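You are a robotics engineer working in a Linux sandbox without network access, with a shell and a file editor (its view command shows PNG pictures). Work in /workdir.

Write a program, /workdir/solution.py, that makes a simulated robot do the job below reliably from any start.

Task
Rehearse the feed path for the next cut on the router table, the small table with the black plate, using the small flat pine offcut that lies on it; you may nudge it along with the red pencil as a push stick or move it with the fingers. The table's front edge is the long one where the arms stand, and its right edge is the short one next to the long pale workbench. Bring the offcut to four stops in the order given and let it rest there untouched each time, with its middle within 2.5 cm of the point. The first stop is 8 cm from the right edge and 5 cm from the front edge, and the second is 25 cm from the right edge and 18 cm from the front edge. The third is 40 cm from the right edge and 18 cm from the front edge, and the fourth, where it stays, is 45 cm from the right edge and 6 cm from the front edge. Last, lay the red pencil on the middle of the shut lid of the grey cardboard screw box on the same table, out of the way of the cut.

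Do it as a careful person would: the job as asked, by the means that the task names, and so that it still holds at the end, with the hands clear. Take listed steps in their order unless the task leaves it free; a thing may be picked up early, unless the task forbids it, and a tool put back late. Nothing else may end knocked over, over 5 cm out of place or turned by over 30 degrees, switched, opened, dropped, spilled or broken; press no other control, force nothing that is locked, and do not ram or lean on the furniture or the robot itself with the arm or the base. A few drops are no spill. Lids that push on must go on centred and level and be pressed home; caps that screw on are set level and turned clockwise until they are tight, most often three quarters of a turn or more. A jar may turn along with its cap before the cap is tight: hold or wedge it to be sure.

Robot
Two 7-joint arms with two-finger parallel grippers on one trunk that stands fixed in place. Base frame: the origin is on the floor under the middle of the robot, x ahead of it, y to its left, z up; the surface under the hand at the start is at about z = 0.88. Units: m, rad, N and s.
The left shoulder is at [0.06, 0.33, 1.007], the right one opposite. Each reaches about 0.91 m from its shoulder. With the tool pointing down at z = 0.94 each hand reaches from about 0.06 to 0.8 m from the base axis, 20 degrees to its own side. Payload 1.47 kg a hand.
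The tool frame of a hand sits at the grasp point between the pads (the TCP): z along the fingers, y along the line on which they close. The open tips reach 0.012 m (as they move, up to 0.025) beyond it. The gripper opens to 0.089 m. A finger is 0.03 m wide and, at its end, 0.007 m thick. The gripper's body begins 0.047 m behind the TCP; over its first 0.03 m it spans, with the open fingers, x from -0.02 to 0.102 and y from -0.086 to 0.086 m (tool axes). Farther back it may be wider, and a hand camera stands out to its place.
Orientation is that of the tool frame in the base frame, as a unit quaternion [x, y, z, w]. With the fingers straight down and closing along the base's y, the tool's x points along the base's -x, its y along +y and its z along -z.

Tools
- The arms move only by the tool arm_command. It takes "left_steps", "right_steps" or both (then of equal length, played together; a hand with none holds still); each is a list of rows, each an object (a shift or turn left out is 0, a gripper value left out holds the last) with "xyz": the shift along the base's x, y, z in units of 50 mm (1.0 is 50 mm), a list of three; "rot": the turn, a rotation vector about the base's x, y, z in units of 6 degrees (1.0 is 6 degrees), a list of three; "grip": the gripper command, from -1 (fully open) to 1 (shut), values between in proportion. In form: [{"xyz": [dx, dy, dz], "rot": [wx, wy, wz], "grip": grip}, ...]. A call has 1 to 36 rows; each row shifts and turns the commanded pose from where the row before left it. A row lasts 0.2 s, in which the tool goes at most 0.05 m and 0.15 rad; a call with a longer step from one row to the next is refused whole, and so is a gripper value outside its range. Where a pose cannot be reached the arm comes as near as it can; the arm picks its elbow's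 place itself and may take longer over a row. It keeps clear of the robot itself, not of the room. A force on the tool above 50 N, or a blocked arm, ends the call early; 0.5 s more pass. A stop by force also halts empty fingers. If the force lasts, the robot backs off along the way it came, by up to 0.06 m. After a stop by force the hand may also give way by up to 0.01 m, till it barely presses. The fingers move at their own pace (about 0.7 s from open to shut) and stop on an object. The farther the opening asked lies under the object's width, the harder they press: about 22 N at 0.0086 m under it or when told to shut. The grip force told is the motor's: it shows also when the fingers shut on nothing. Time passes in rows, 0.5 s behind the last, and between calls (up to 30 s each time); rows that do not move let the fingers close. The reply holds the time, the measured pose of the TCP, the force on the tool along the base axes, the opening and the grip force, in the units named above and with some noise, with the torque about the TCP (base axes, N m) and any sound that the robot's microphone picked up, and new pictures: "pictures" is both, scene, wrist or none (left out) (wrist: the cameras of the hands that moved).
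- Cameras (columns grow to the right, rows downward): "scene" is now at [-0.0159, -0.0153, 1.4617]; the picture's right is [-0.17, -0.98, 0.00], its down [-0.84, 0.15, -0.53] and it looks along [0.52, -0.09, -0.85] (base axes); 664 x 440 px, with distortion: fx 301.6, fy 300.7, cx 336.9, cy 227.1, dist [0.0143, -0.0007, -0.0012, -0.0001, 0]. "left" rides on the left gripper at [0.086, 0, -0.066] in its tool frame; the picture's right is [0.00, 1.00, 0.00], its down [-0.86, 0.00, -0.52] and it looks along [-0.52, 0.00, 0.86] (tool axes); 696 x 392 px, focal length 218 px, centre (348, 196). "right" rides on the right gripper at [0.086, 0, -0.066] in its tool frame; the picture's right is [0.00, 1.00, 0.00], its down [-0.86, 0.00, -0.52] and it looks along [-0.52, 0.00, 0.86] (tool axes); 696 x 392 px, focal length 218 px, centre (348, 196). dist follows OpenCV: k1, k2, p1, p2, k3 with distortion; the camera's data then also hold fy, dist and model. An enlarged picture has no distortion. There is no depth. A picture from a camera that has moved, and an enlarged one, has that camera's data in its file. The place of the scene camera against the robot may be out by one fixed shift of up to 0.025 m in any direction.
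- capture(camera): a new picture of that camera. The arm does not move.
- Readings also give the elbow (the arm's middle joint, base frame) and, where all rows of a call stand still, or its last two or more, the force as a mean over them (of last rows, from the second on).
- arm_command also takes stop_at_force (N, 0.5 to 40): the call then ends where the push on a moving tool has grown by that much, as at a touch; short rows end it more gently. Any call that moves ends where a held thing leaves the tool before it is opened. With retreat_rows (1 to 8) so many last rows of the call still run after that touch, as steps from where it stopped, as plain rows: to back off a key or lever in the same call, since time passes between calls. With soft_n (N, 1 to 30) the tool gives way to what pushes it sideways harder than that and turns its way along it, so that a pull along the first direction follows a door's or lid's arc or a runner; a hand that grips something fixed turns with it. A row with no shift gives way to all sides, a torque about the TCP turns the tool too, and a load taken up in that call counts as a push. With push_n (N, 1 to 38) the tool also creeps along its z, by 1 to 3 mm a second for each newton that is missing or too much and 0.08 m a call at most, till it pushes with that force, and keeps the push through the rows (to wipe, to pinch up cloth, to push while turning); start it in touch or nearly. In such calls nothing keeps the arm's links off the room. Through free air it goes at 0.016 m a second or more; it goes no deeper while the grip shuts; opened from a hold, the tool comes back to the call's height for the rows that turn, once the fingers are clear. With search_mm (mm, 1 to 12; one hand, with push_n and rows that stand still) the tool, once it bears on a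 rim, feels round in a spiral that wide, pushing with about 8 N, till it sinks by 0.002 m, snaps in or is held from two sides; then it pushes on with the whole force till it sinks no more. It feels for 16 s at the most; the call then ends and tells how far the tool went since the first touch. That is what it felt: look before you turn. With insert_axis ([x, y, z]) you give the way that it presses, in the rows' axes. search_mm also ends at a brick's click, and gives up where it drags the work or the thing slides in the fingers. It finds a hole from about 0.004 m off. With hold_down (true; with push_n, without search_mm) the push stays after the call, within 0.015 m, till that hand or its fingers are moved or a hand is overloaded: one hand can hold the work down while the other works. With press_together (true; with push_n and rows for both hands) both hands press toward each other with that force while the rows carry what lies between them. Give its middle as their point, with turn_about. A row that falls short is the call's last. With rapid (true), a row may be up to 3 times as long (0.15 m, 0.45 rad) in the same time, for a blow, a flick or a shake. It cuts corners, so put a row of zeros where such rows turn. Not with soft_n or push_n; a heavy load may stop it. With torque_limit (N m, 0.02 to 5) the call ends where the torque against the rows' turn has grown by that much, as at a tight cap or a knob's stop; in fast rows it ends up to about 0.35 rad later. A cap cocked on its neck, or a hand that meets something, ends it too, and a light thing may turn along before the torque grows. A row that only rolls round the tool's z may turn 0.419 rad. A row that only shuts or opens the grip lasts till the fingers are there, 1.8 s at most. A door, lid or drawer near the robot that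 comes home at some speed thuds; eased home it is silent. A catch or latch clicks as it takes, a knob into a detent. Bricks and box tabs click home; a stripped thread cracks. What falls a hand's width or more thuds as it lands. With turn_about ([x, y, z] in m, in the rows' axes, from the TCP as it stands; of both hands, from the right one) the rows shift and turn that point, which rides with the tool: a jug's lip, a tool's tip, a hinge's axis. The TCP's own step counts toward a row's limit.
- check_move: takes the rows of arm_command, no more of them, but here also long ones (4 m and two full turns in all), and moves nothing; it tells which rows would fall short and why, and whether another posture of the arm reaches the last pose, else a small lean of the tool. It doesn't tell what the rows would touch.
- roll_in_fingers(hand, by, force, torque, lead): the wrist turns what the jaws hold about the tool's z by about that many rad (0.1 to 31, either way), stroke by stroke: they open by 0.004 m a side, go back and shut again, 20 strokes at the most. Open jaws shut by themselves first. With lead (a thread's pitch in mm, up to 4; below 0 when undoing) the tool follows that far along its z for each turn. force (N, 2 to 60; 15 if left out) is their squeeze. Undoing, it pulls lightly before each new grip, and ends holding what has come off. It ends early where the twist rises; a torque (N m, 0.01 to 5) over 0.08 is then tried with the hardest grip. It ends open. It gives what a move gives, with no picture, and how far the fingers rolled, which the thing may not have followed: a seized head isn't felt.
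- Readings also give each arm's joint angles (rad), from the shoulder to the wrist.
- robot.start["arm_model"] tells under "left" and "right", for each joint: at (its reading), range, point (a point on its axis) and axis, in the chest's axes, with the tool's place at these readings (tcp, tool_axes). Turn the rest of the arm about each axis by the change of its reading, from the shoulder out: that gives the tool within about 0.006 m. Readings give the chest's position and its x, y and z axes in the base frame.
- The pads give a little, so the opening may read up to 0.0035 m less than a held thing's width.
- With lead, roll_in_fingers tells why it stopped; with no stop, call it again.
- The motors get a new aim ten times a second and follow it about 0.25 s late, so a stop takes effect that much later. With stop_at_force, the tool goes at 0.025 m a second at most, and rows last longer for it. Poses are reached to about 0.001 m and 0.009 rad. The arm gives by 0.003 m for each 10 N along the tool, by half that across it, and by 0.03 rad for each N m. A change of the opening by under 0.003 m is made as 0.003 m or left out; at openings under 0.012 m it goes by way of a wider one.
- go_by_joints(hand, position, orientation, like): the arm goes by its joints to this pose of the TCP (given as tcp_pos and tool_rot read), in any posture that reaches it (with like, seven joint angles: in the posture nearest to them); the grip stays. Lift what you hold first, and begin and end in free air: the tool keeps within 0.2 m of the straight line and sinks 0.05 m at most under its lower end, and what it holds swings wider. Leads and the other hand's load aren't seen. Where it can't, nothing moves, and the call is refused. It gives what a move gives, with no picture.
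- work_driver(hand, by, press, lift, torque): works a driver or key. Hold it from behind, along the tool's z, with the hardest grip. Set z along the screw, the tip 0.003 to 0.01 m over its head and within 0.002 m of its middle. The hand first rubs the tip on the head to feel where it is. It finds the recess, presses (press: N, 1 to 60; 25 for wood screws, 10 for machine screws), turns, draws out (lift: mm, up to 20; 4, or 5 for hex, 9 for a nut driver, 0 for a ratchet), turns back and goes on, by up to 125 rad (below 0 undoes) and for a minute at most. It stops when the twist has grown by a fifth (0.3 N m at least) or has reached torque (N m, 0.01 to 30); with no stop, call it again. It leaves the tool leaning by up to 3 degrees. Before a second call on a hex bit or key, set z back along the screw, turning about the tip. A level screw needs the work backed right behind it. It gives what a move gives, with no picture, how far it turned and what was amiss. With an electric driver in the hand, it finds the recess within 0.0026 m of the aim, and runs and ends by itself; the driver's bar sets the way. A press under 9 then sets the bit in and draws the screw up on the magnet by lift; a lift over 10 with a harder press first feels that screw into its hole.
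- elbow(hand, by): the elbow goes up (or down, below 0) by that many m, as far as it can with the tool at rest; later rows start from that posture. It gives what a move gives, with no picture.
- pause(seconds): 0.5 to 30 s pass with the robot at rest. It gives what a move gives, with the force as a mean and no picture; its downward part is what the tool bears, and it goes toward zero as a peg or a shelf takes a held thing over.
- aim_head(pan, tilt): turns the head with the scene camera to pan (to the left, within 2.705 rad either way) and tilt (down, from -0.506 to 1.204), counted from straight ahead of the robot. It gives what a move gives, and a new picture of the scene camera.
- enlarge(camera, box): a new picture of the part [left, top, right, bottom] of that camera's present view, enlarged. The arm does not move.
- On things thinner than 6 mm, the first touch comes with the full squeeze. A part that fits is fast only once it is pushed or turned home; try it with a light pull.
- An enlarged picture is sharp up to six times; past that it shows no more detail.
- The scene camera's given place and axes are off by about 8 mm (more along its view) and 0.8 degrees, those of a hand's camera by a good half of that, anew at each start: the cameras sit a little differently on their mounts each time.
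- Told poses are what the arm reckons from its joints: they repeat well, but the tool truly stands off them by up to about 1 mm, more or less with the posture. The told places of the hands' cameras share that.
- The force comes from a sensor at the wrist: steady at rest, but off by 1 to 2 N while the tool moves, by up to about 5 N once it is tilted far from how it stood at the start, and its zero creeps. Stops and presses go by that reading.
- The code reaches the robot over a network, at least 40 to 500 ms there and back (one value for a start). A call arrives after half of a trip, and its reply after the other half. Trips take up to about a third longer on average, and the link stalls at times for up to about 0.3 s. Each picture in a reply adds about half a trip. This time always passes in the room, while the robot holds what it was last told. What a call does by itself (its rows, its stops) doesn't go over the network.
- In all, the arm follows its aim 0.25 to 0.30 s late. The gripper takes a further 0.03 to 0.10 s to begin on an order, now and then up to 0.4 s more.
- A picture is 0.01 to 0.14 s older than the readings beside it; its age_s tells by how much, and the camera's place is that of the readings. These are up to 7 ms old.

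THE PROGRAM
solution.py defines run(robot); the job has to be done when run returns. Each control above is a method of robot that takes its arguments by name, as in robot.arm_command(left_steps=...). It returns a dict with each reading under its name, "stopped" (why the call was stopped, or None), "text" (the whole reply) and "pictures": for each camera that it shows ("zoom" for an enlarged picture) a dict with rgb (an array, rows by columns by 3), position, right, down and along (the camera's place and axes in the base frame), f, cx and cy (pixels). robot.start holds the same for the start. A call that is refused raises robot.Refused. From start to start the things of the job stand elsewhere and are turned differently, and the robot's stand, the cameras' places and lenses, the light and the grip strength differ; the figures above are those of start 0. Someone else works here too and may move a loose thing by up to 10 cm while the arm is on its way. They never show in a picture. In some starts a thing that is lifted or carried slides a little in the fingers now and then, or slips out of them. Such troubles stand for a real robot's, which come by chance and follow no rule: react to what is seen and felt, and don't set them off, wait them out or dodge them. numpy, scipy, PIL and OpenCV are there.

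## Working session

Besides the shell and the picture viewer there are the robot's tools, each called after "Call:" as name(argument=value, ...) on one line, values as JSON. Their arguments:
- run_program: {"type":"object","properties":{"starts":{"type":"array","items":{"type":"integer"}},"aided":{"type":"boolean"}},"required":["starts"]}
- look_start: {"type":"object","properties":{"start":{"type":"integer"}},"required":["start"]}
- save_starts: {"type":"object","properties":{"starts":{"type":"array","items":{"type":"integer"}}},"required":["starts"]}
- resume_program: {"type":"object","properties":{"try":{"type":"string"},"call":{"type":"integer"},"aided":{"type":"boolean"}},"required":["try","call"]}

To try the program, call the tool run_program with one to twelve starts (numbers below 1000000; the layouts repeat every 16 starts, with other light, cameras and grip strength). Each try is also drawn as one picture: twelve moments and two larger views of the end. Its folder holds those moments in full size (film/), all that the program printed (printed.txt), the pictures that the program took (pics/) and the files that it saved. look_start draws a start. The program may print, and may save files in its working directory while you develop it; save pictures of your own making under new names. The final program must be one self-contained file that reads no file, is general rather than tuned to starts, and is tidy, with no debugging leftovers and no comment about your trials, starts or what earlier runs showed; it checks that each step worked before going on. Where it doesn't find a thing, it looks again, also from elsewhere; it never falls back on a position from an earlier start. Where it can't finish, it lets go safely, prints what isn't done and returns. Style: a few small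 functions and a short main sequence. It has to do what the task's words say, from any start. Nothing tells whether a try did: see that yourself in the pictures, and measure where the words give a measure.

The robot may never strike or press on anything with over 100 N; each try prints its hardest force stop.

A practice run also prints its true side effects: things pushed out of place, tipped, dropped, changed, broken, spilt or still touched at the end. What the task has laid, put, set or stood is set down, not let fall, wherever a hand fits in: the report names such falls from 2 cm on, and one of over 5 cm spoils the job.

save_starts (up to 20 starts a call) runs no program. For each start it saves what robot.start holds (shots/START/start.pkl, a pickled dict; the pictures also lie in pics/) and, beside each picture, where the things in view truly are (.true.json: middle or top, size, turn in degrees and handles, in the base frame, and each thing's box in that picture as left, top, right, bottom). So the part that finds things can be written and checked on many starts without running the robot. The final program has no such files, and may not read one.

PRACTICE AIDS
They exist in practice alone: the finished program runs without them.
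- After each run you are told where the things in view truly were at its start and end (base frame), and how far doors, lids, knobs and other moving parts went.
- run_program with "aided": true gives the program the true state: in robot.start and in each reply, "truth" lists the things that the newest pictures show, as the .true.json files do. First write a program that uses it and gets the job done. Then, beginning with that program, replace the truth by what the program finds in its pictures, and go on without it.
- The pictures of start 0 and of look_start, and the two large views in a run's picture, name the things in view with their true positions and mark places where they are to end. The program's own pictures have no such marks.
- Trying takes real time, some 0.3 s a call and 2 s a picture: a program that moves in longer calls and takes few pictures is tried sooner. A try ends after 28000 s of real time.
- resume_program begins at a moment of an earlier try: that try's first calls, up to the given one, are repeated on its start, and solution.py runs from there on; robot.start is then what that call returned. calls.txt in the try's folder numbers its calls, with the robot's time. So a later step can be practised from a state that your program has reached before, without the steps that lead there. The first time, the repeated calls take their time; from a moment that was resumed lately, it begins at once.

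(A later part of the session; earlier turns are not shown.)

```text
truly, at the start (base frame, m): pine scrap middle [0.286, 0.028, 0.889], turned 97.0 degrees; router table front edge top [0.25, 0.05, 0.88], turned -90.0 degrees; black insert plate top [0.4, 0.05, 0.88], turned -90.0 degrees; router table top top [0.4, 0.05, 0.88], turned -90.0 degrees; pencil middle [0.427, -0.23, 0.884], turned 47.0 degrees; screw box lid middle [0.601, -0.239, 0.945], turned to -0.0 degrees (shut 0.0, open 150.0); cream driver bit middle [0.557, 0.183, 0.909], turned to -0.0 degrees (shut 0.0, open 360.0); cream driver trigger middle [0.61, 0.235, 0.911], slid to -0.0 (shut 0.0, open 0.008); impact driver middle [0.633, 0.248, 0.915], turned -85.0 degrees; screw box middle [0.592, -0.238, 0.912], turned -96.0 degrees; five amp hour battery middle [0.616, 0.361, 0.917], turned -85.0 degrees
truly, at the end (base frame, m): pine scrap middle [0.271, 0.151, 0.889], turned 97.0 degrees; router table front edge top [0.25, 0.05, 0.88], turned -90.0 degrees; black insert plate top [0.4, 0.05, 0.88], turned -90.0 degrees; router table top top [0.4, 0.05, 0.88], turned -90.0 degrees; pencil middle [0.602, -0.239, 0.95], turned 84.0 degrees; screw box lid middle [0.601, -0.239, 0.945], turned to -0.0 degrees (shut 0.0, open 150.0); thick pine board middle [0.39, -0.61, 0.897], turned -87.0 degrees; five amp hour battery middle [0.616, 0.361, 0.917], turned -85.0 degrees; grey rag middle [0.617, -0.567, 0.908], its own corners [[0.582, -0.504, 0.885], [0.681, -0.576, 0.887], [0.522, -0.68, 0.915], [0.654, -0.543, 0.944]], 20% lying open; screw box middle [0.592, -0.238, 0.912], turned -96.0 degrees; cream driver trigger middle [0.61, 0.235, 0.911], slid to -0.0 (shut 0.0, open 0.008);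 cream driver bit middle [0.557, 0.183, 0.909], turned to -0.0 degrees (shut 0.0, open 360.0); router speed dial middle [0.636, -0.709, 0.97], turned to 120.0 degrees (shut 0.0, open 240.0); trim router middle [0.637, -0.75, 1.024], turned 180.0 degrees; impact driver middle [0.633, 0.248, 0.915], turned -85.0 degrees; router switch middle [0.599, -0.75, 0.964], slid to -0.0 (shut 0.0, open 0.009)
truly, parts that move: screw box lid turns from 0 (shut) to 150 (open) degrees: -0 at the start, -0 to -0 on the way, -0 at the end; cream driver bit turns from 0 (shut) to 360 (open) degrees: -0 at the start, -0 to -0 on the way, -0 at the end; cream driver trigger slides from 0 (shut) to 8 (open) mm: -0 at the start, -0 to -0 on the way, -0 at the end; chamfer bit turns from 0 (shut) to 360 (open) degrees: -0 at the start, -0 to -0 on the way, -0 at the end; router speed dial turns from 0 (shut) to 240 (open) degrees: 120 at the start, 120 to 120 on the way, 120 at the end; router switch slides from 0 (shut) to 9 (open) mm: -0 at the start, -0 to -0 on the way, -0 at the end; right side plate screw slides from 0 (shut) to 8 (open) mm: -0 at the start, -0 to -0 on the way, -0 at the end; front right corner plate screw slides from 0 (shut) to 8 (open) mm: -0 at the start, -0 to -0 on the way, -0 at the end

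right move [ 0.427 -0.23   0.99 ] -> [ 0.4264 -0.2293  0.9901] rot err 0.009 None [0.569, -0.328, -0.265, 2.293, -0.099, 1.169, -0.459] [0.0281, -0.3671, 1.3009] [-0.2, -0.3, 0.2] 0.089 82.8
right move [ 0.427 -0.23   0.935] -> [ 0.4269 -0.2301  0.9352] rot err 0.008 None [0.562, -0.271, -0.284, 2.405, -0.084, 1.0, -0.492] [0.0431, -0.3579, 1.3033] [0.1, -0.2, 0.2] 0.0397 84.6
right move [ 0.427 -0.23   0.906] -> [ 0.4274 -0.2301  0.9055] rot err 0.007 None [0.559, -0.223, -0.284, 2.454, -0.084, 0.908, -0.485] [0.055, -0.3511, 1.304] [-0.1, -0.1, 0.2] 0.0397 86.5
grip 0 0.0077 27.6 [0.1, -0.2, 0.1] None 87.8
right move [ 0.427 -0.23   0.92 ] -> [ 0.4267 -0.2303  0.9204] rot err 0.009 None [0.555, -0.258, -0.281, 2.442, -0.084, 0.942, -0.485] [0.0461, -0.3561, 1.303] [-0.1, -0.2, 0.1] 0.0077 88.8
right move [ 0.491 -0.239  0.92 ] -> [ 0.4916 -0.2384  0.92  ] rot err 0.007 None [0.583, -0.038, -0.368, 2.222, -0.023, 0.96, -1.237] [0.1019, -0.3251, 1.3021] [-0.3, -0.2, 0.1] 0.0077 90.6
right move [ 0.491 -0.239  0.985] -> [ 0.4901 -0.2387  0.9848] rot err 0.003 None [0.576, -0.12, -0.351, 2.114, -0.047, 1.138, -1.222] [0.0819, -0.338, 1.3039] [0.0, 0.0, 0.0] 0.0077 92.0
right move [ 0.601 -0.239  0.985] -> [ 0.6015 -0.2393  0.9843] rot err 0.003 None [0.492, 0.269, -0.374, 1.672, 0.103, 1.216, -1.372] [0.1789, -0.288, 1.276] [-0.2, -0.1, 0.1] 0.0077 93.9
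right move [ 0.601 -0.239  0.967] -> [ 0.6016 -0.2385  0.9712] rot err 0.006 stopped in row 6 (right hand): the force on the tool changed by as much as was asked; the commanded pose now lies on the row's line, as far along as the tool got [0.536, 0.284, -0.421, 1.696, 0.124, 1.187, -1.388] [0.1809, -0.2831, 1.275] [0.0, -0.1, 0.8] 0.0077 95.9
grip 0.03 0.0301 0.2 [-0.2, -0.2, 0.6] None 97.0
right move [ 0.601 -0.239  1.005] -> [ 0.6008 -0.2392  1.005 ] rot err 0.006 None [0.529, 0.265, -0.419, 1.623, 0.112, 1.278, -1.37] [0.1769, -0.2861, 1.2769] [0.3, 0.0, 0.1] 0.0301 97.8
right move [ 0.5714 -0.244   1.055 ] -> [ 0.5711 -0.2436  1.0541] rot err 0.003 None [0.546, 0.145, -0.414, 1.628, 0.058, 1.379, -1.34] [0.148, -0.3009, 1.2901] [-0.1, -0.1, -0.2] 0.089 98.8
pencil at {'name': 'pencil', 'centre': [0.602, -0.239, 0.95], 'size': [0.172, 0.008, 0.008], 'yaw': 84.0, 'tilt': 9, 'foot_top_z': [0.945, 0.954]} goal [ 0.601 -0.239]
right jump [ 0.36 -0.45  1.18] -> [ 0.3596 -0.4503  1.18  ] rot err 0.003 None [-0.396, -0.443, 0.01, 1.85, 0.003, 1.735, 0.014] [-0.012, -0.2991, 1.2941] [-0.4, -0.4, 0.4] 0.089 101.3

start 6: the program ran to its end; ended at 126 s after 112 calls; force stops 0; side effects: none; picture: runs/006_start6/film.png
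truly, at the start (base frame, m): pine scrap middle [0.536, 0.079, 0.889], turned -94.0 degrees; router table front edge top [0.25, 0.05, 0.88], turned -90.0 degrees; black insert plate top [0.4, 0.05, 0.88], turned -90.0 degrees; router table top top [0.4, 0.05, 0.88], turned -90.0 degrees; pencil middle [0.297, -0.265, 0.884], turned 153.0 degrees; screw box lid middle [0.601, -0.239, 0.945], turned to -0.0 degrees (shut 0.0, open 150.0); cream driver bit middle [0.557, 0.183, 0.909], turned to -0.0 degrees (shut 0.0, open 360.0); front right corner plate screw middle [0.337, -0.093, 0.873], slid to -0.0 (shut 0.0, open 0.008); cream driver trigger middle [0.61, 0.235, 0.911], slid to -0.0 (shut 0.0, open 0.008); impact driver middle [0.633, 0.248, 0.915], turned -85.0 degrees; screw box middle [0.592, -0.238, 0.912], turned -96.0 degrees; five amp hour battery middle [0.616, 0.36, 0.917], turned -85.0 degrees
truly, at the end (base frame, m): pine scrap middle [0.271, 0.152, 0.889], turned -91.0 degrees; router table front edge top [0.25, 0.05, 0.88], turned -90.0 degrees; black insert plate top [0.4, 0.05, 0.88], turned -90.0 degrees; router table top top [0.4, 0.05, 0.88], turned -90.0 degrees; pencil middle [0.602, -0.24, 0.95], turned -95.0 degrees; screw box lid middle [0.601, -0.239, 0.945], turned to -0.0 degrees (shut 0.0, open 150.0); thick pine board middle [0.39, -0.61, 0.897], turned -87.0 degrees; five amp hour battery middle [0.616, 0.36, 0.917], turned -85.0 degrees; grey rag middle [0.617, -0.567, 0.908], its own corners [[0.582, -0.505, 0.885], [0.681, -0.577, 0.887], [0.522, -0.68, 0.915], [0.654, -0.543, 0.944]], 20% lying open; screw box middle [0.592, -0.238, 0.912], turned -96.0 degrees; cream driver trigger middle [0.61, 0.235, 0.911], slid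 to -0.0 (shut 0.0, open 0.008); cream driver bit middle [0.557, 0.183, 0.909], turned to -0.0 degrees (shut 0.0, open 360.0); router speed dial middle [0.636, -0.71, 0.97], turned to 120.0 degrees (shut 0.0, open 240.0); trim router middle [0.637, -0.75, 1.024], turned 180.0 degrees; router switch middle [0.599, -0.75, 0.964], slid to -0.0 (shut 0.0, open 0.009); impact driver middle [0.633, 0.248, 0.915], turned -85.0 degrees
truly, parts that move: screw box lid turns from 0 (shut) to 150 (open) degrees: -0 at the start, -0 to -0 on the way, -0 at the end; cream driver bit turns from 0 (shut) to 360 (open) degrees: -0 at the start, -0 to -0 on the way, -0 at the end; front right corner plate screw slides from 0 (shut) to 8 (open) mm: -0 at the start, -0 to -0 on the way, 0 at the end; cream driver trigger slides from 0 (shut) to 8 (open) mm: -0 at the start, -0 to -0 on the way, -0 at the end; router speed dial turns from 0 (shut) to 240 (open) degrees: 120 at the start, 120 to 120 on the way, 120 at the end; router switch slides from 0 (shut) to 9 (open) mm: -0 at the start, -0 to -0 on the way, -0 at the end; right side plate screw slides from 0 (shut) to 8 (open) mm: -0 at the start, -0 to -0 on the way, -0 at the end; cream driver direction switch slides from -4 (shut) to 4 (open) mm: -4 at the start, -4 to -4 on the way, -4 at the end
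107.1
right move [ 0.42  -0.191  0.99 ] -> [ 0.4193 -0.1905  0.9897] rot err 0.005 None [0.6, -0.305, -0.206, 2.281, -0.072, 1.159, -1.134] [0.0339, -0.3611, 1.302] [0.3, -0.3, 0.2] 0.0889 108.5
right move [ 0.42  -0.191  0.935] -> [ 0.4207 -0.1915  0.9351] rot err 0.004 None [0.595, -0.244, -0.216, 2.384, -0.063, 1.0, -1.154] [0.049, -0.3509, 1.304] [0.1, 0.0, 0.1] 0.04 109.6
right move [ 0.42  -0.191  0.906] -> [ 0.4193 -0.1907  0.9058] rot err 0.008 None [0.593, -0.213, -0.22, 2.449, -0.054, 0.894, -1.159] [0.057, -0.346, 1.3039] [0.1, -0.1, 0.1] 0.04 111.5
grip 0 0.0068 27.5 [0.0, -0.1, 0.1] None 112.7
right move [ 0.42  -0.191  0.92 ] -> [ 0.42   -0.1912  0.9206] rot err 0.004 None [0.59, -0.23, -0.213, 2.419, -0.065, 0.944, -1.15] [0.0518, -0.3492, 1.3041] [0.3, -0.3, 0.0] 0.0068 113.7
right move [ 0.491 -0.239  0.92 ] -> [ 0.4913 -0.2395  0.9203] rot err 0.003 None [0.515, -0.042, -0.305, 2.229, -0.017, 0.953, -1.25] [0.0999, -0.3249, 1.302] [0.2, -0.4, -0.4] 0.0068 115.4
right move [ 0.491 -0.239  0.985] -> [ 0.4906 -0.2383  0.9848] rot err 0.005 None [0.511, -0.108, -0.29, 2.103, -0.035, 1.148, -1.227] [0.0829, -0.3341, 1.3042] [0.1, -0.2, 0.1] 0.0068 116.8
right move [ 0.601 -0.239  0.985] -> [ 0.6021 -0.2395  0.9855] rot err 0.004 None [0.438, 0.265, -0.311, 1.669, 0.084, 1.218, -1.356] [0.18, -0.2921, 1.2771] [0.1, -0.2, -0.1] 0.0068 118.6
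right move [ 0.601 -0.239  0.967] -> [ 0.6004 -0.239   0.9717] rot err 0.008 stopped in row 7 (right hand): the force on the tool changed by as much as was asked; the commanded pose now lies on the row's line, as far along as the tool got [0.436, 0.267, -0.305, 1.705, 0.086, 1.178, -1.363] [0.1801, -0.2909, 1.2771] [-0.2, -0.5, 0.7] 0.0068 120.9
grip 0.03 0.0299 0.1 [0.2, -0.2, 0.1] None 122.1
right move [ 0.601 -0.239  1.005] -> [ 0.601  -0.2393  1.005 ] rot err 0.003 None [0.431, 0.253, -0.302, 1.628, 0.077, 1.269, -1.349] [0.1769, -0.293, 1.2781] [0.2, 0.0, 0.0] 0.0299 123.0
right move [ 0.5714 -0.244   1.055 ] -> [ 0.5711 -0.2427  1.0551] rot err 0.004 None [0.442, 0.136, -0.297, 1.63, 0.04, 1.375, -1.326] [0.1481, -0.3061, 1.2899] [0.2, -0.1, -0.4] 0.0886 124.0
pencil at {'name': 'pencil', 'centre': [0.602, -0.24, 0.95], 'size': [0.172, 0.008, 0.008], 'yaw': -95.0, 'tilt': 9, 'foot_top_z': [0.945, 0.954]} goal [ 0.601 -0.239]
right jump [ 0.36 -0.45  1.18] -> [ 0.3596 -0.4505  1.1801] rot err 0.005 None [-0.394, -0.44, 0.007, 1.845, 0.005, 1.74, 0.016] [-0.011, -0.3, 1.295] [0.1, -0.2, 0.0] 0.0886 126.4

start 7: the program ran to its end; ended at 127 s after 87 calls; force stops 0; side effects: none; picture: runs/006_start7/film.png
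truly, at the start (base frame, m): pine scrap middle [0.519, -0.074, 0.889], turned 96.0 degrees; router table front edge top [0.3, 0.05, 0.88], turned -90.0 degrees; black insert plate top [0.45, 0.05, 0.88], turned -90.0 degrees; router table top top [0.45, 0.05, 0.88], turned -90.0 degrees; pencil middle [0.4, -0.251, 0.884], turned -134.0 degrees; screw box lid middle [0.651, -0.239, 0.945], turned to -0.0 degrees (shut 0.0, open 150.0); cream driver bit middle [0.607, 0.183, 0.909], turned to -0.0 degrees (shut 0.0, open 360.0); screw box middle [0.642, -0.238, 0.912], turned -96.0 degrees; cream driver trigger middle [0.66, 0.235, 0.911], slid to -0.0 (shut 0.0, open 0.008); impact driver middle [0.683, 0.248, 0.915], turned -85.0 degrees; thick pine board middle [0.44, -0.61, 0.897], turned -87.0 degrees; five amp hour battery middle [0.666, 0.36, 0.917], turned -85.0 degrees
truly, at the end (base frame, m): pine scrap middle [0.32, 0.151, 0.889], turned 96.0 degrees; router table front edge top [0.3, 0.05, 0.88], turned -90.0 degrees; black insert plate top [0.45, 0.05, 0.88], turned -90.0 degrees; router table top top [0.45, 0.05, 0.88], turned -90.0 degrees; pencil middle [0.65, -0.238, 0.95], turned -96.0 degrees; screw box lid middle [0.651, -0.239, 0.945], turned to -0.0 degrees (shut 0.0, open 150.0); thick pine board middle [0.44, -0.61, 0.897], turned -87.0 degrees; five amp hour battery middle [0.666, 0.36, 0.917], turned -85.0 degrees; grey rag middle [0.667, -0.567, 0.908], its own corners [[0.632, -0.505, 0.885], [0.731, -0.577, 0.887], [0.572, -0.68, 0.915], [0.704, -0.543, 0.944]], 20% lying open
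truly, parts that move: screw box lid turns from 0 (shut) to 150 (open) degrees: -0 at the start, -0 to -0 on the way, -0 at the end; cream driver bit turns from 0 (shut) to 360 (open) degrees: -0 at the start, -0 to -0 on the way, -0 at the end; cream driver trigger slides from 0 (shut) to 8 (open) mm: -0 at the start, -0 to -0 on the way, -0 at the end; chamfer bit turns from 0 (shut) to 360 (open) degrees: -0 at the start, -0 to -0 on the way, -0 at the end; front right corner plate screw slides from 0 (shut) to 8 (open) mm: -0 at the start, -0 to -0 on the way, -0 at the end; cream driver direction switch slides from -4 (shut) to 4 (open) mm: -4 at the start, -4 to -4 on the way, -4 at the end; back right corner plate screw slides from 0 (shut) to 8 (open) mm: -0 at the start, -0 to -0 on the way, -0 at the end; back right middle plate screw slides from 0 (shut) to 8 (open) mm: -0 at the start, -0 to -0 on the way, -0 at the end
 0.3] 0.0888 99.5
right move [ 0.4   -0.251  0.99 ] -> [ 0.3991 -0.2515  0.9897] rot err 0.006 None [0.276, -0.428, -0.04, 2.389, -0.023, 1.182, -0.55] [-0.01, -0.352, 1.2949] [0.1, 0.0, 0.4] 0.0888 102.0
right move [ 0.4   -0.251  0.935] -> [ 0.4006 -0.2502  0.9352] rot err 0.004 None [0.276, -0.37, -0.042, 2.505, -0.023, 1.009, -0.552] [0.0061, -0.348, 1.299] [0.0, 0.2, 0.4] 0.0392 104.3
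right move [ 0.4   -0.251  0.906] -> [ 0.4001 -0.2502  0.9058] rot err 0.005 None [0.276, -0.33, -0.047, 2.56, -0.014, 0.909, -0.562] [0.0171, -0.345, 1.3011] [0.0, -0.1, 0.5] 0.0392 106.9
grip 0 0.0076 27.0 [0.0, 0.1, 0.3] None 108.3
right move [ 0.4   -0.251  0.92 ] -> [ 0.3997 -0.2516  0.9204] rot err 0.004 None [0.274, -0.356, -0.042, 2.536, -0.023, 0.96, -0.553] [0.0099, -0.3459, 1.3] [0.3, 0.1, 0.3] 0.0076 109.6
right move [ 0.541 -0.239  0.92 ] -> [ 0.5416 -0.2386  0.9202] rot err 0.009 None [0.291, 0.117, -0.106, 2.04, 0.014, 0.984, -1.279] [0.144, -0.3109, 1.2922] [0.2, 0.0, -0.2] 0.0076 112.5
right move [ 0.541 -0.239  0.985] -> [ 0.541  -0.2395  0.9852] rot err 0.01 None [0.284, 0.058, -0.101, 1.92, 0.007, 1.169, -1.293] [0.1279, -0.316, 1.296] [0.1, -0.1, 0.1] 0.0076 114.2
right move [ 0.651 -0.239  0.985] -> [ 0.651  -0.2387  0.985 ] rot err 0.009 None [0.23, 0.435, -0.105, 1.417, 0.054, 1.29, -1.346] [0.227, -0.2959, 1.2511] [-0.2, 0.0, 0.1] 0.0076 116.3
right move [ 0.651 -0.239  0.967] -> [ 0.651  -0.2387  0.9725] rot err 0.004 stopped in row 7 (right hand): the force on the tool changed by as much as was asked; the commanded pose now lies on the row's line, as far along as the tool got [0.232, 0.447, -0.103, 1.431, 0.047, 1.272, -1.34] [0.2301, -0.2948, 1.249] [0.0, 0.1, 0.9] 0.0076 119.0
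grip 0.03 0.03 0.4 [-0.1, 0.2, 0.4] None 120.4
right move [ 0.651 -0.239  1.005] -> [ 0.6507 -0.2387  1.0049] rot err 0.003 None [0.229, 0.431, -0.101, 1.363, 0.042, 1.347, -1.337] [0.2272, -0.2971, 1.2511] [0.2, 0.2, 0.0] 0.03 121.6
right move [ 0.6213 -0.2436  1.055 ] -> [ 0.6209 -0.2438  1.055 ] rot err 0.002 None [0.23, 0.319, -0.098, 1.382, 0.03, 1.44, -1.332] [0.1991, -0.303, 1.2691] [-0.2, -0.1, -0.2] 0.0888 122.9
pencil at {'name': 'pencil', 'centre': [0.65, -0.238, 0.95], 'size': [0.172, 0.008, 0.008], 'yaw': -96.0, 'tilt': 9, 'foot_top_z': [0.945, 0.954]} goal [ 0.651 -0.239]
right jump [ 0.36 -0.45  1.18] -> [ 0.3596 -0.4499  1.1804] rot err 0.008 None [-0.372, -0.443, -0.009, 1.848, 0.0, 1.737, 0.026] [-0.0131, -0.3021, 1.2939] [0.0, -0.1, 0.2] 0.0888 126.0

start 8: the program ran to its end; ended at 118 s after 98 calls; force stops 0; side effects: none; picture: runs/006_start8/film.png
truly, at the start (base frame, m): pine scrap middle [0.46, 0.137, 0.889], turned 5.0 degrees; router table front edge top [0.25, 0.05, 0.88], turned -90.0 degrees; black insert plate top [0.4, 0.05, 0.88], turned -90.0 degrees; router table top top [0.4, 0.05, 0.88], turned -90.0 degrees; pencil middle [0.477, -0.018, 0.884], turned -88.0 degrees; screw box lid middle [0.601, -0.239, 0.945], turned to -0.0 degrees (shut 0.0, open 150.0); front left middle plate screw middle [0.338, 0.099, 0.873], slid to -0.0 (shut 0.0, open 0.008); front right corner plate screw middle [0.337, -0.093, 0.873], slid to -0.0 (shut 0.0, open 0.008); front left corner plate screw middle [0.338, 0.195, 0.873], slid to -0.0 (shut 0.0, open 0.008); front right middle plate screw middle [0.337, 0.003, 0.873], slid to -0.0 (shut 0.0, open 0.008); cream driver bit middle [0.557, 0.183, 0.909],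 turned to -0.0 degrees (shut 0.0, open 360.0); screw box middle [0.592, -0.238, 0.912], turned -96.0 degrees; cream driver trigger middle [0.61, 0.235, 0.911], slid to -0.0 (shut 0.0, open 0.008); impact driver middle [0.633, 0.248, 0.915], turned -85.0 degrees; five amp hour battery middle [0.616, 0.36, 0.917], turned -85.0 degrees
truly, at the end (base frame, m): pine scrap middle [0.271, 0.15, 0.889], turned 5.0 degrees; router table front edge top [0.25, 0.05, 0.88], turned -90.0 degrees; black insert plate top [0.4, 0.05, 0.88], turned -90.0 degrees; router table top top [0.4, 0.05, 0.88], turned -90.0 degrees; pencil middle [0.602, -0.24, 0.95], turned -96.0 degrees; screw box lid middle [0.601, -0.239, 0.945], turned to -0.0 degrees (shut 0.0, open 150.0); thick pine board middle [0.39, -0.61, 0.897], turned -87.0 degrees; five amp hour battery middle [0.616, 0.36, 0.917], turned -85.0 degrees; grey rag middle [0.617, -0.567, 0.908], its own corners [[0.582, -0.505, 0.885], [0.681, -0.577, 0.887], [0.522, -0.68, 0.915], [0.654, -0.543, 0.944]], 20% lying open; front left corner plate screw middle [0.338, 0.195, 0.873], slid to -0.0 (shut 0.0, open 0.008); screw box middle [0.592, -0.238, 0.912], turned -96.0 degrees; cream driver trigger middle [0.61, 0.235, 0.911], slid to -0.0 (shut 0.0, open 0.008); cream driver bit middle [0.557, 0.183, 0.909], turned to -0.0 degrees (shut 0.0, open 360.0); router speed dial middle [0.636, -0.71, 0.97], turned to 120.0 degrees (shut 0.0, open 240.0); trim router middle [0.637, -0.75, 1.024], turned 180.0 degrees; router switch middle [0.599, -0.75, 0.964], slid to -0.0 (shut 0.0, open 0.009)
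truly, parts that move: screw box lid turns from 0 (shut) to 150 (open) degrees: -0 at the start, -0 to -0 on the way, -0 at the end; front left middle plate screw slides from 0 (shut) to 8 (open) mm: -0 at the start, -0 to -0 on the way, -0 at the end; front right corner plate screw slides from 0 (shut) to 8 (open) mm: -0 at the start, -0 to -0 on the way, -0 at the end; front left corner plate screw slides from 0 (shut) to 8 (open) mm: -0 at the start, -0 to -0 on the way, -0 at the end; front right middle plate screw slides from 0 (shut) to 8 (open) mm: -0 at the start, -0 to -0 on the way, -0 at the end; cream driver bit turns from 0 (shut) to 360 (open) degrees: -0 at the start, -0 to -0 on the way, -0 at the end; cream driver trigger slides from 0 (shut) to 8 (open) mm: -0 at the start, -0 to -0 on the way, -0 at the end; router speed dial turns from 0 (shut) to 240 (open) degrees: 120 at the start, 120 to 120 on the way, 120 at the end
, 0.2] 0.0887 94.2
right move [ 0.477 -0.018  0.99 ] -> [ 0.4767 -0.0172  0.9901] rot err 0.006 None [0.679, 0.157, -0.037, 1.784, 0.002, 1.201, -0.96] [0.137, -0.2701, 1.2882] [0.2, 0.0, 0.1] 0.0887 96.1
right move [ 0.477 -0.018  0.935] -> [ 0.4769 -0.0184  0.9352] rot err 0.006 None [0.754, 0.197, -0.122, 1.892, 0.031, 1.056, -0.984] [0.144, -0.26, 1.2841] [0.2, -0.3, -0.4] 0.0397 97.8
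right move [ 0.477 -0.018  0.906] -> [ 0.4768 -0.0182  0.906 ] rot err 0.008 None [0.75, 0.227, -0.115, 1.943, 0.03, 0.969, -0.99] [0.149, -0.2551, 1.2811] [0.3, 0.0, 0.0] 0.0397 99.8
grip 0 0.0067 27.8 [0.4, 0.0, 0.7] None 101.0
right move [ 0.477 -0.018  0.92 ] -> [ 0.4772 -0.0174  0.9196] rot err 0.007 None [0.75, 0.22, -0.115, 1.909, 0.026, 1.019, -0.977] [0.148, -0.2561, 1.282] [0.4, -0.3, -0.2] 0.0067 102.1
right move [ 0.491 -0.239  0.92 ] -> [ 0.4903 -0.2391  0.9195] rot err 0.004 None [0.503, -0.047, -0.29, 2.236, -0.021, 0.948, -1.243] [0.0991, -0.3259, 1.302] [0.6, -0.1, -0.4] 0.0067 106.0
right move [ 0.491 -0.239  0.985] -> [ 0.4915 -0.2397  0.9852] rot err 0.006 None [0.494, -0.108, -0.281, 2.103, -0.026, 1.145, -1.241] [0.083, -0.3341, 1.304] [0.6, -0.2, -0.4] 0.0067 108.3
right move [ 0.601 -0.239  0.985] -> [ 0.6007 -0.2391  0.9847] rot err 0.005 None [0.428, 0.26, -0.297, 1.674, 0.079, 1.215, -1.354] [0.1791, -0.293, 1.277] [0.8, -0.3, 0.0] 0.0067 110.1
right move [ 0.601 -0.239  0.967] -> [ 0.6003 -0.2392  0.9724] rot err 0.005 stopped in row 6 (right hand): the force on the tool changed by as much as was asked; the commanded pose now lies on the row's line, as far along as the tool got [0.426, 0.267, -0.293, 1.702, 0.08, 1.182, -1.356] [0.1811, -0.2921, 1.2761] [0.8, -0.5, 0.4] 0.0067 112.1
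grip 0.03 0.0299 0.0 [0.4, -0.4, -0.1] None 113.1
right move [ 0.601 -0.239  1.005] -> [ 0.6011 -0.2384  1.0057] rot err 0.008 None [0.419, 0.26, -0.29, 1.613, 0.075, 1.285, -1.344] [0.179, -0.293, 1.277] [0.1, -0.1, 0.1] 0.0299 114.1
right move [ 0.5714 -0.244   1.055 ] -> [ 0.5713 -0.2439  1.0548] rot err 0.01 None [0.426, 0.136, -0.284, 1.632, 0.045, 1.374, -1.337] [0.148, -0.306, 1.29] [0.2, -0.4, 0.1] 0.0887 115.3
pencil at {'name': 'pencil', 'centre': [0.602, -0.24, 0.95], 'size': [0.172, 0.008, 0.008], 'yaw': -96.0, 'tilt': 9, 'foot_top_z': [0.945, 0.954]} goal [ 0.601 -0.239]
right jump [ 0.36 -0.45  1.18] -> [ 0.3598 -0.4504  1.18  ] rot err 0.004 None [-0.389, -0.443, 0.003, 1.85, 0.005, 1.733, 0.017] [-0.013, -0.3001, 1.294] [0.2, 0.1, -0.1] 0.0887 117.8

start 9: the program ran to its end; ended at 138 s after 101 calls; force stops 0; side effects: none; picture: runs/006_start9/film.png
truly, at the start (base frame, m): pine scrap middle [0.403, -0.083, 0.889], turned -90.0 degrees; router table front edge top [0.3, 0.05, 0.88], turned -90.0 degrees; black insert plate top [0.45, 0.05, 0.88], turned -90.0 degrees; router table top top [0.45, 0.05, 0.88], turned -90.0 degrees; pencil middle [0.339, -0.221, 0.884], turned -19.0 degrees; screw box lid middle [0.651, -0.239, 0.945], turned to -0.0 degrees (shut 0.0, open 150.0); screw box middle [0.642, -0.238, 0.912], turned -96.0 degrees; cream driver bit middle [0.607, 0.183, 0.909], turned to -0.0 degrees (shut 0.0, open 360.0); thick pine board middle [0.44, -0.61, 0.897], turned -87.0 degrees; cream driver trigger middle [0.66, 0.235, 0.911], slid to -0.0 (shut 0.0, open 0.008); impact driver middle [0.683, 0.248, 0.915], turned -85.0 degrees; grey rag middle [0.667, -0.567, 0.908], its own corners [[0.632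, -0.505, 0.885], [0.731, -0.577, 0.887], [0.572, -0.68, 0.915], [0.704, -0.543, 0.944]], 20% lying open
truly, at the end (base frame, m): pine scrap middle [0.32, 0.15, 0.889], turned -127.0 degrees; router table front edge top [0.3, 0.05, 0.88], turned -90.0 degrees; black insert plate top [0.45, 0.05, 0.88], turned -90.0 degrees; router table top top [0.45, 0.05, 0.88], turned -90.0 degrees; pencil middle [0.65, -0.238, 0.95], turned 84.0 degrees; screw box lid middle [0.651, -0.239, 0.945], turned to -0.0 degrees (shut 0.0, open 150.0); thick pine board middle [0.44, -0.61, 0.897], turned -87.0 degrees; five amp hour battery middle [0.666, 0.36, 0.917], turned -85.0 degrees; grey rag middle [0.667, -0.567, 0.908], its own corners [[0.632, -0.505, 0.885], [0.731, -0.577, 0.887], [0.572, -0.68, 0.915], [0.704, -0.543, 0.944]], 20% lying open
truly, parts that move: screw box lid turns from 0 (shut) to 150 (open) degrees: -0 at the start, -0 to -0 on the way, -0 at the end; cream driver bit turns from 0 (shut) to 360 (open) degrees: -0 at the start, -0 to -0 on the way, -0 at the end; cream driver trigger slides from 0 (shut) to 8 (open) mm: -0 at the start, -0 to -0 on the way, -0 at the end; right side plate screw slides from 0 (shut) to 8 (open) mm: -0 at the start, -0 to -0 on the way, -0 at the end; front right middle plate screw slides from 0 (shut) to 8 (open) mm: -0 at the start, -0 to -0 on the way, -0 at the end; front left middle plate screw slides from 0 (shut) to 8 (open) mm: -0 at the start, -0 to -0 on the way, -0 at the end; front right corner plate screw slides from 0 (shut) to 8 (open) mm: -0 at the start, -0 to -0 on the way, -0 at the end; back right corner plate screw slides from 0 (shut) to 8 (open) mm: -0 at the start, -0 to -0 on the way, -0 at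 the end
] 0.0889 110.7
right move [ 0.314 -0.039  0.99 ] -> [ 0.3125 -0.0386  0.9891] rot err 0.011 None [0.663, -0.3, 0.18, 2.278, 0.047, 1.162, -0.75] [0.0253, -0.345, 1.3018] [-0.1, 0.0, -0.2] 0.0889 113.5
right move [ 0.314 -0.039  0.935] -> [ 0.3154 -0.0389  0.9361] rot err 0.01 None [0.66, -0.243, 0.176, 2.386, 0.061, 0.997, -0.77] [0.0381, -0.3349, 1.3039] [0.2, -0.1, -0.2] 0.0403 115.0
right move [ 0.314 -0.039  0.906] -> [ 0.3133 -0.0394  0.9059] rot err 0.006 None [0.661, -0.204, 0.19, 2.44, 0.045, 0.902, -0.757] [0.047, -0.3278, 1.304] [0.3, -0.1, -0.1] 0.0403 117.5
grip 0 0.0068 27.6 [0.5, -0.2, 0.6] None 118.8
right move [ 0.314 -0.039  0.92 ] -> [ 0.3141 -0.0394  0.9195] rot err 0.004 None [0.658, -0.223, 0.188, 2.416, 0.047, 0.948, -0.752] [0.0431, -0.331, 1.3042] [0.2, -0.1, -0.4] 0.0068 120.2
right move [ 0.541 -0.239  0.92 ] -> [ 0.5416 -0.2391  0.9197] rot err 0.003 None [0.339, 0.117, -0.157, 2.044, 0.024, 0.981, -1.302] [0.143, -0.3089, 1.292] [0.1, -0.1, -0.1] 0.0068 124.4
right move [ 0.541 -0.239  0.985] -> [ 0.5406 -0.2389  0.9851] rot err 0.003 None [0.335, 0.052, -0.152, 1.929, 0.01, 1.159, -1.29] [0.1258, -0.3151, 1.297] [0.2, -0.2, -0.3] 0.0068 126.0
right move [ 0.651 -0.239  0.985] -> [ 0.652  -0.2389  0.985 ] rot err 0.006 None [0.267, 0.443, -0.152, 1.405, 0.07, 1.299, -1.351] [0.229, -0.2921, 1.249] [0.2, -0.2, 0.0] 0.0068 128.0
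right move [ 0.651 -0.239  0.967] -> [ 0.6515 -0.2391  0.9721] rot err 0.008 stopped in row 7 (right hand): the force on the tool changed by as much as was asked; the commanded pose now lies on the row's line, as far along as the tool got [0.269, 0.449, -0.148, 1.435, 0.061, 1.267, -1.354] [0.229, -0.291, 1.2491] [0.1, -0.3, 0.8] 0.0068 130.5
grip 0.03 0.03 0.0 [0.2, -0.2, -0.1] None 131.7
right move [ 0.651 -0.239  1.005] -> [ 0.6498 -0.2385  1.0041] rot err 0.003 None [0.262, 0.435, -0.145, 1.361, 0.065, 1.353, -1.347] [0.2271, -0.2931, 1.2512] [0.3, -0.2, -0.6] 0.03 132.6
right move [ 0.6213 -0.2436  1.055 ] -> [ 0.6223 -0.2442  1.0558] rot err 0.006 None [0.264, 0.326, -0.145, 1.37, 0.049, 1.447, -1.34] [0.2, -0.3, 1.2679] [0.2, 0.0, -0.1] 0.0889 134.4
pencil at {'name': 'pencil', 'centre': [0.65, -0.238, 0.95], 'size': [0.172, 0.008, 0.008], 'yaw': 84.0, 'tilt': 9, 'foot_top_z': [0.945, 0.954]} goal [ 0.651 -0.239]
right jump [ 0.36 -0.45  1.18] -> [ 0.3593 -0.4502  1.1798] rot err 0.003 None [-0.387, -0.447, 0.003, 1.854, 0.003, 1.733, 0.014] [-0.0132, -0.2999, 1.2941] [0.5, -0.2, -0.3] 0.0889 137.3

start 10: the program ran to its end; ended at 137 s after 106 calls; force stops 0; side effects: none; picture: runs/006_start10/film.png
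truly, at the start (base frame, m): pine scrap middle [0.506, 0.12, 0.889], turned 88.0 degrees; router table front edge top [0.25, 0.05, 0.88], turned -90.0 degrees; black insert plate top [0.4, 0.05, 0.88], turned -90.0 degrees; router table top top [0.4, 0.05, 0.88], turned -90.0 degrees; pencil middle [0.31, -0.197, 0.884], turned -53.0 degrees; screw box lid middle [0.601, -0.239, 0.945], turned to -0.0 degrees (shut 0.0, open 150.0); front left middle plate screw middle [0.338, 0.099, 0.873], slid to -0.0 (shut 0.0, open 0.008); front right middle plate screw middle [0.337, 0.003, 0.873], slid to -0.0 (shut 0.0, open 0.008); front left corner plate screw middle [0.338, 0.195, 0.873], slid to -0.0 (shut 0.0, open 0.008); cream driver bit middle [0.557, 0.183, 0.909], turned to -0.0 degrees (shut 0.0, open 360.0); front right corner plate screw middle [0.337, -0.093, 0.873], slid to -0.0 (shut 0.0, open 0.008); cream driver trigger middle [0.61, 0.235, 0.911], slid to -0.0 (shut 0.0, open 0.008); cream driver direction switch middle [0.631, 0.224, 0.907], slid to -0.004 (shut -0.004, open 0.004); screw box middle [0.592, -0.238, 0.912], turned -96.0 degrees; impact driver middle [0.633, 0.248, 0.915], turned -85.0 degrees; five amp hour battery middle [0.616, 0.36, 0.917], turned -85.0 degrees
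truly, at the end (base frame, m): pine scrap middle [0.27, 0.149, 0.889], turned 88.0 degrees; router table front edge top [0.25, 0.05, 0.88], turned -90.0 degrees; black insert plate top [0.4, 0.05, 0.88], turned -90.0 degrees; router table top top [0.4, 0.05, 0.88], turned -90.0 degrees; pencil middle [0.602, -0.24, 0.95], turned -96.0 degrees; screw box lid middle [0.601, -0.239, 0.945], turned to -0.0 degrees (shut 0.0, open 150.0); thick pine board middle [0.39, -0.61, 0.897], turned -87.0 degrees; five amp hour battery middle [0.616, 0.36, 0.917], turned -85.0 degrees; grey rag middle [0.617, -0.567, 0.908], its own corners [[0.582, -0.505, 0.885], [0.681, -0.577, 0.887], [0.522, -0.68, 0.915], [0.654, -0.543, 0.944]], 20% lying open; front left corner plate screw middle [0.338, 0.195, 0.873], slid to -0.0 (shut 0.0, open 0.008); screw box middle [0.592, -0.238, 0.912], turned -96.0 degrees; cream driver trigger middle [0.61, 0.235, 0.911], slid to -0.0 (shut 0.0, open 0.008); cream driver bit middle [0.557, 0.183, 0.909], turned to -0.0 degrees (shut 0.0, open 360.0); router speed dial middle [0.636, -0.71, 0.97], turned to 120.0 degrees (shut 0.0, open 240.0); trim router middle [0.637, -0.75, 1.024], turned 180.0 degrees; impact driver middle [0.633, 0.248, 0.915], turned -85.0 degrees
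truly, parts that move: screw box lid turns from 0 (shut) to 150 (open) degrees: -0 at the start, -0 to -0 on the way, -0 at the end; front left middle plate screw slides from 0 (shut) to 8 (open) mm: -0 at the start, -0 to -0 on the way, -0 at the end; front right middle plate screw slides from 0 (shut) to 8 (open) mm: -0 at the start, -0 to -0 on the way, -0 at the end; front left corner plate screw slides from 0 (shut) to 8 (open) mm: -0 at the start, -0 to -0 on the way, -0 at the end; cream driver bit turns from 0 (shut) to 360 (open) degrees: -0 at the start, -0 to -0 on the way, -0 at the end; front right corner plate screw slides from 0 (shut) to 8 (open) mm: -0 at the start, -0 to -0 on the way, -0 at the end; cream driver trigger slides from 0 (shut) to 8 (open) mm: -0 at the start, -0 to -0 on the way, -0 at the end; cream driver direction switch slides from -4 (shut) to 4 (open) mm: -4 at the start, -4 to -4 on the way, -4 at the end
t move [ 0.347 -0.169  0.99 ] -> [ 0.3464 -0.1692  0.9893] rot err 0.006 None [1.227, -0.618, -0.59, 2.433, -0.351, 1.262, -1.026] [0.0419, -0.4661, 1.2711] [-0.2, 0.2, 0.3] 0.0887 116.3
right move [ 0.347 -0.169  0.935] -> [ 0.3474 -0.1697  0.9347] rot err 0.007 None [1.215, -0.564, -0.648, 2.552, -0.367, 1.086, -1.042] [0.048, -0.455, 1.2769] [-0.5, 0.3, 0.2] 0.0395 118.1
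right move [ 0.347 -0.169  0.906] -> [ 0.3464 -0.1688  0.9063] rot err 0.009 None [1.211, -0.515, -0.668, 2.608, -0.384, 0.986, -1.035] [0.0519, -0.443, 1.2819] [-0.3, 0.1, 0.3] 0.0395 120.1
grip 0 0.0073 27.6 [-0.7, 0.0, 1.1] None 121.4
right move [ 0.347 -0.169  0.92 ] -> [ 0.3473 -0.1685  0.9197] rot err 0.008 None [1.23, -0.545, -0.677, 2.58, -0.38, 1.037, -1.044] [0.052, -0.4508, 1.2789] [-0.2, 0.1, 0.2] 0.0067 122.5
right move [ 0.491 -0.239  0.92 ] -> [ 0.4924 -0.2391  0.9204] rot err 0.009 None [1.203, -0.077, -0.979, 2.231, -0.086, 0.949, -1.19] [0.1031, -0.3391, 1.3012] [-0.2, 0.2, 0.1] 0.0067 125.1
right move [ 0.491 -0.239  0.985] -> [ 0.4896 -0.2385  0.9838] rot err 0.007 None [1.229, -0.194, -0.962, 2.107, -0.168, 1.157, -1.121] [0.0918, -0.3699, 1.3002] [0.0, 0.3, 0.1] 0.0067 126.6
right move [ 0.601 -0.239  0.985] -> [ 0.6017 -0.2393  0.9845] rot err 0.002 None [0.981, 0.41, -0.984, 1.656, 0.356, 1.269, -1.541] [0.1759, -0.2351, 1.2641] [-0.4, 0.5, 0.4] 0.0067 128.5
right move [ 0.601 -0.239  0.967] -> [ 0.6008 -0.2395  0.973 ] rot err 0.002 stopped in row 6 (right hand): the force on the tool changed by as much as was asked; the commanded pose now lies on the row's line, as far along as the tool got [0.979, 0.41, -0.974, 1.686, 0.36, 1.234, -1.543] [0.1759, -0.2351, 1.2641] [-0.1, -0.2, 0.9] 0.0067 130.9
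grip 0.03 0.03 0.1 [-0.1, 0.1, 0.4] None 131.9
right move [ 0.601 -0.239  1.005] -> [ 0.6006 -0.2393  1.0053] rot err 0.006 None [0.972, 0.391, -0.976, 1.611, 0.325, 1.318, -1.518] [0.1739, -0.2401, 1.2671] [-0.9, 0.5, -0.5] 0.03 132.8
right move [ 0.5714 -0.244   1.055 ] -> [ 0.5719 -0.2434  1.0545] rot err 0.003 None [1.054, 0.236, -1.011, 1.62, 0.204, 1.398, -1.443] [0.146, -0.2691, 1.2848] [-0.2, 0.1, -0.2] 0.0887 134.4
pencil at {'name': 'pencil', 'centre': [0.602, -0.24, 0.95], 'size': [0.172, 0.008, 0.008], 'yaw': -96.0, 'tilt': 9, 'foot_top_z': [0.945, 0.954]} goal [ 0.601 -0.239]
right jump [ 0.36 -0.45  1.18] -> [ 0.3597 -0.4502  1.1804] rot err 0.002 None [-0.391, -0.442, 0.007, 1.847, 0.002, 1.738, 0.017] [-0.0121, -0.3, 1.2941] [0.2, 0.2, 0.5] 0.0887 137.1

start 11: the program ran to its end; ended at 123 s after 106 calls; force stops 0; side effects: none; picture: runs/006_start11/film.png
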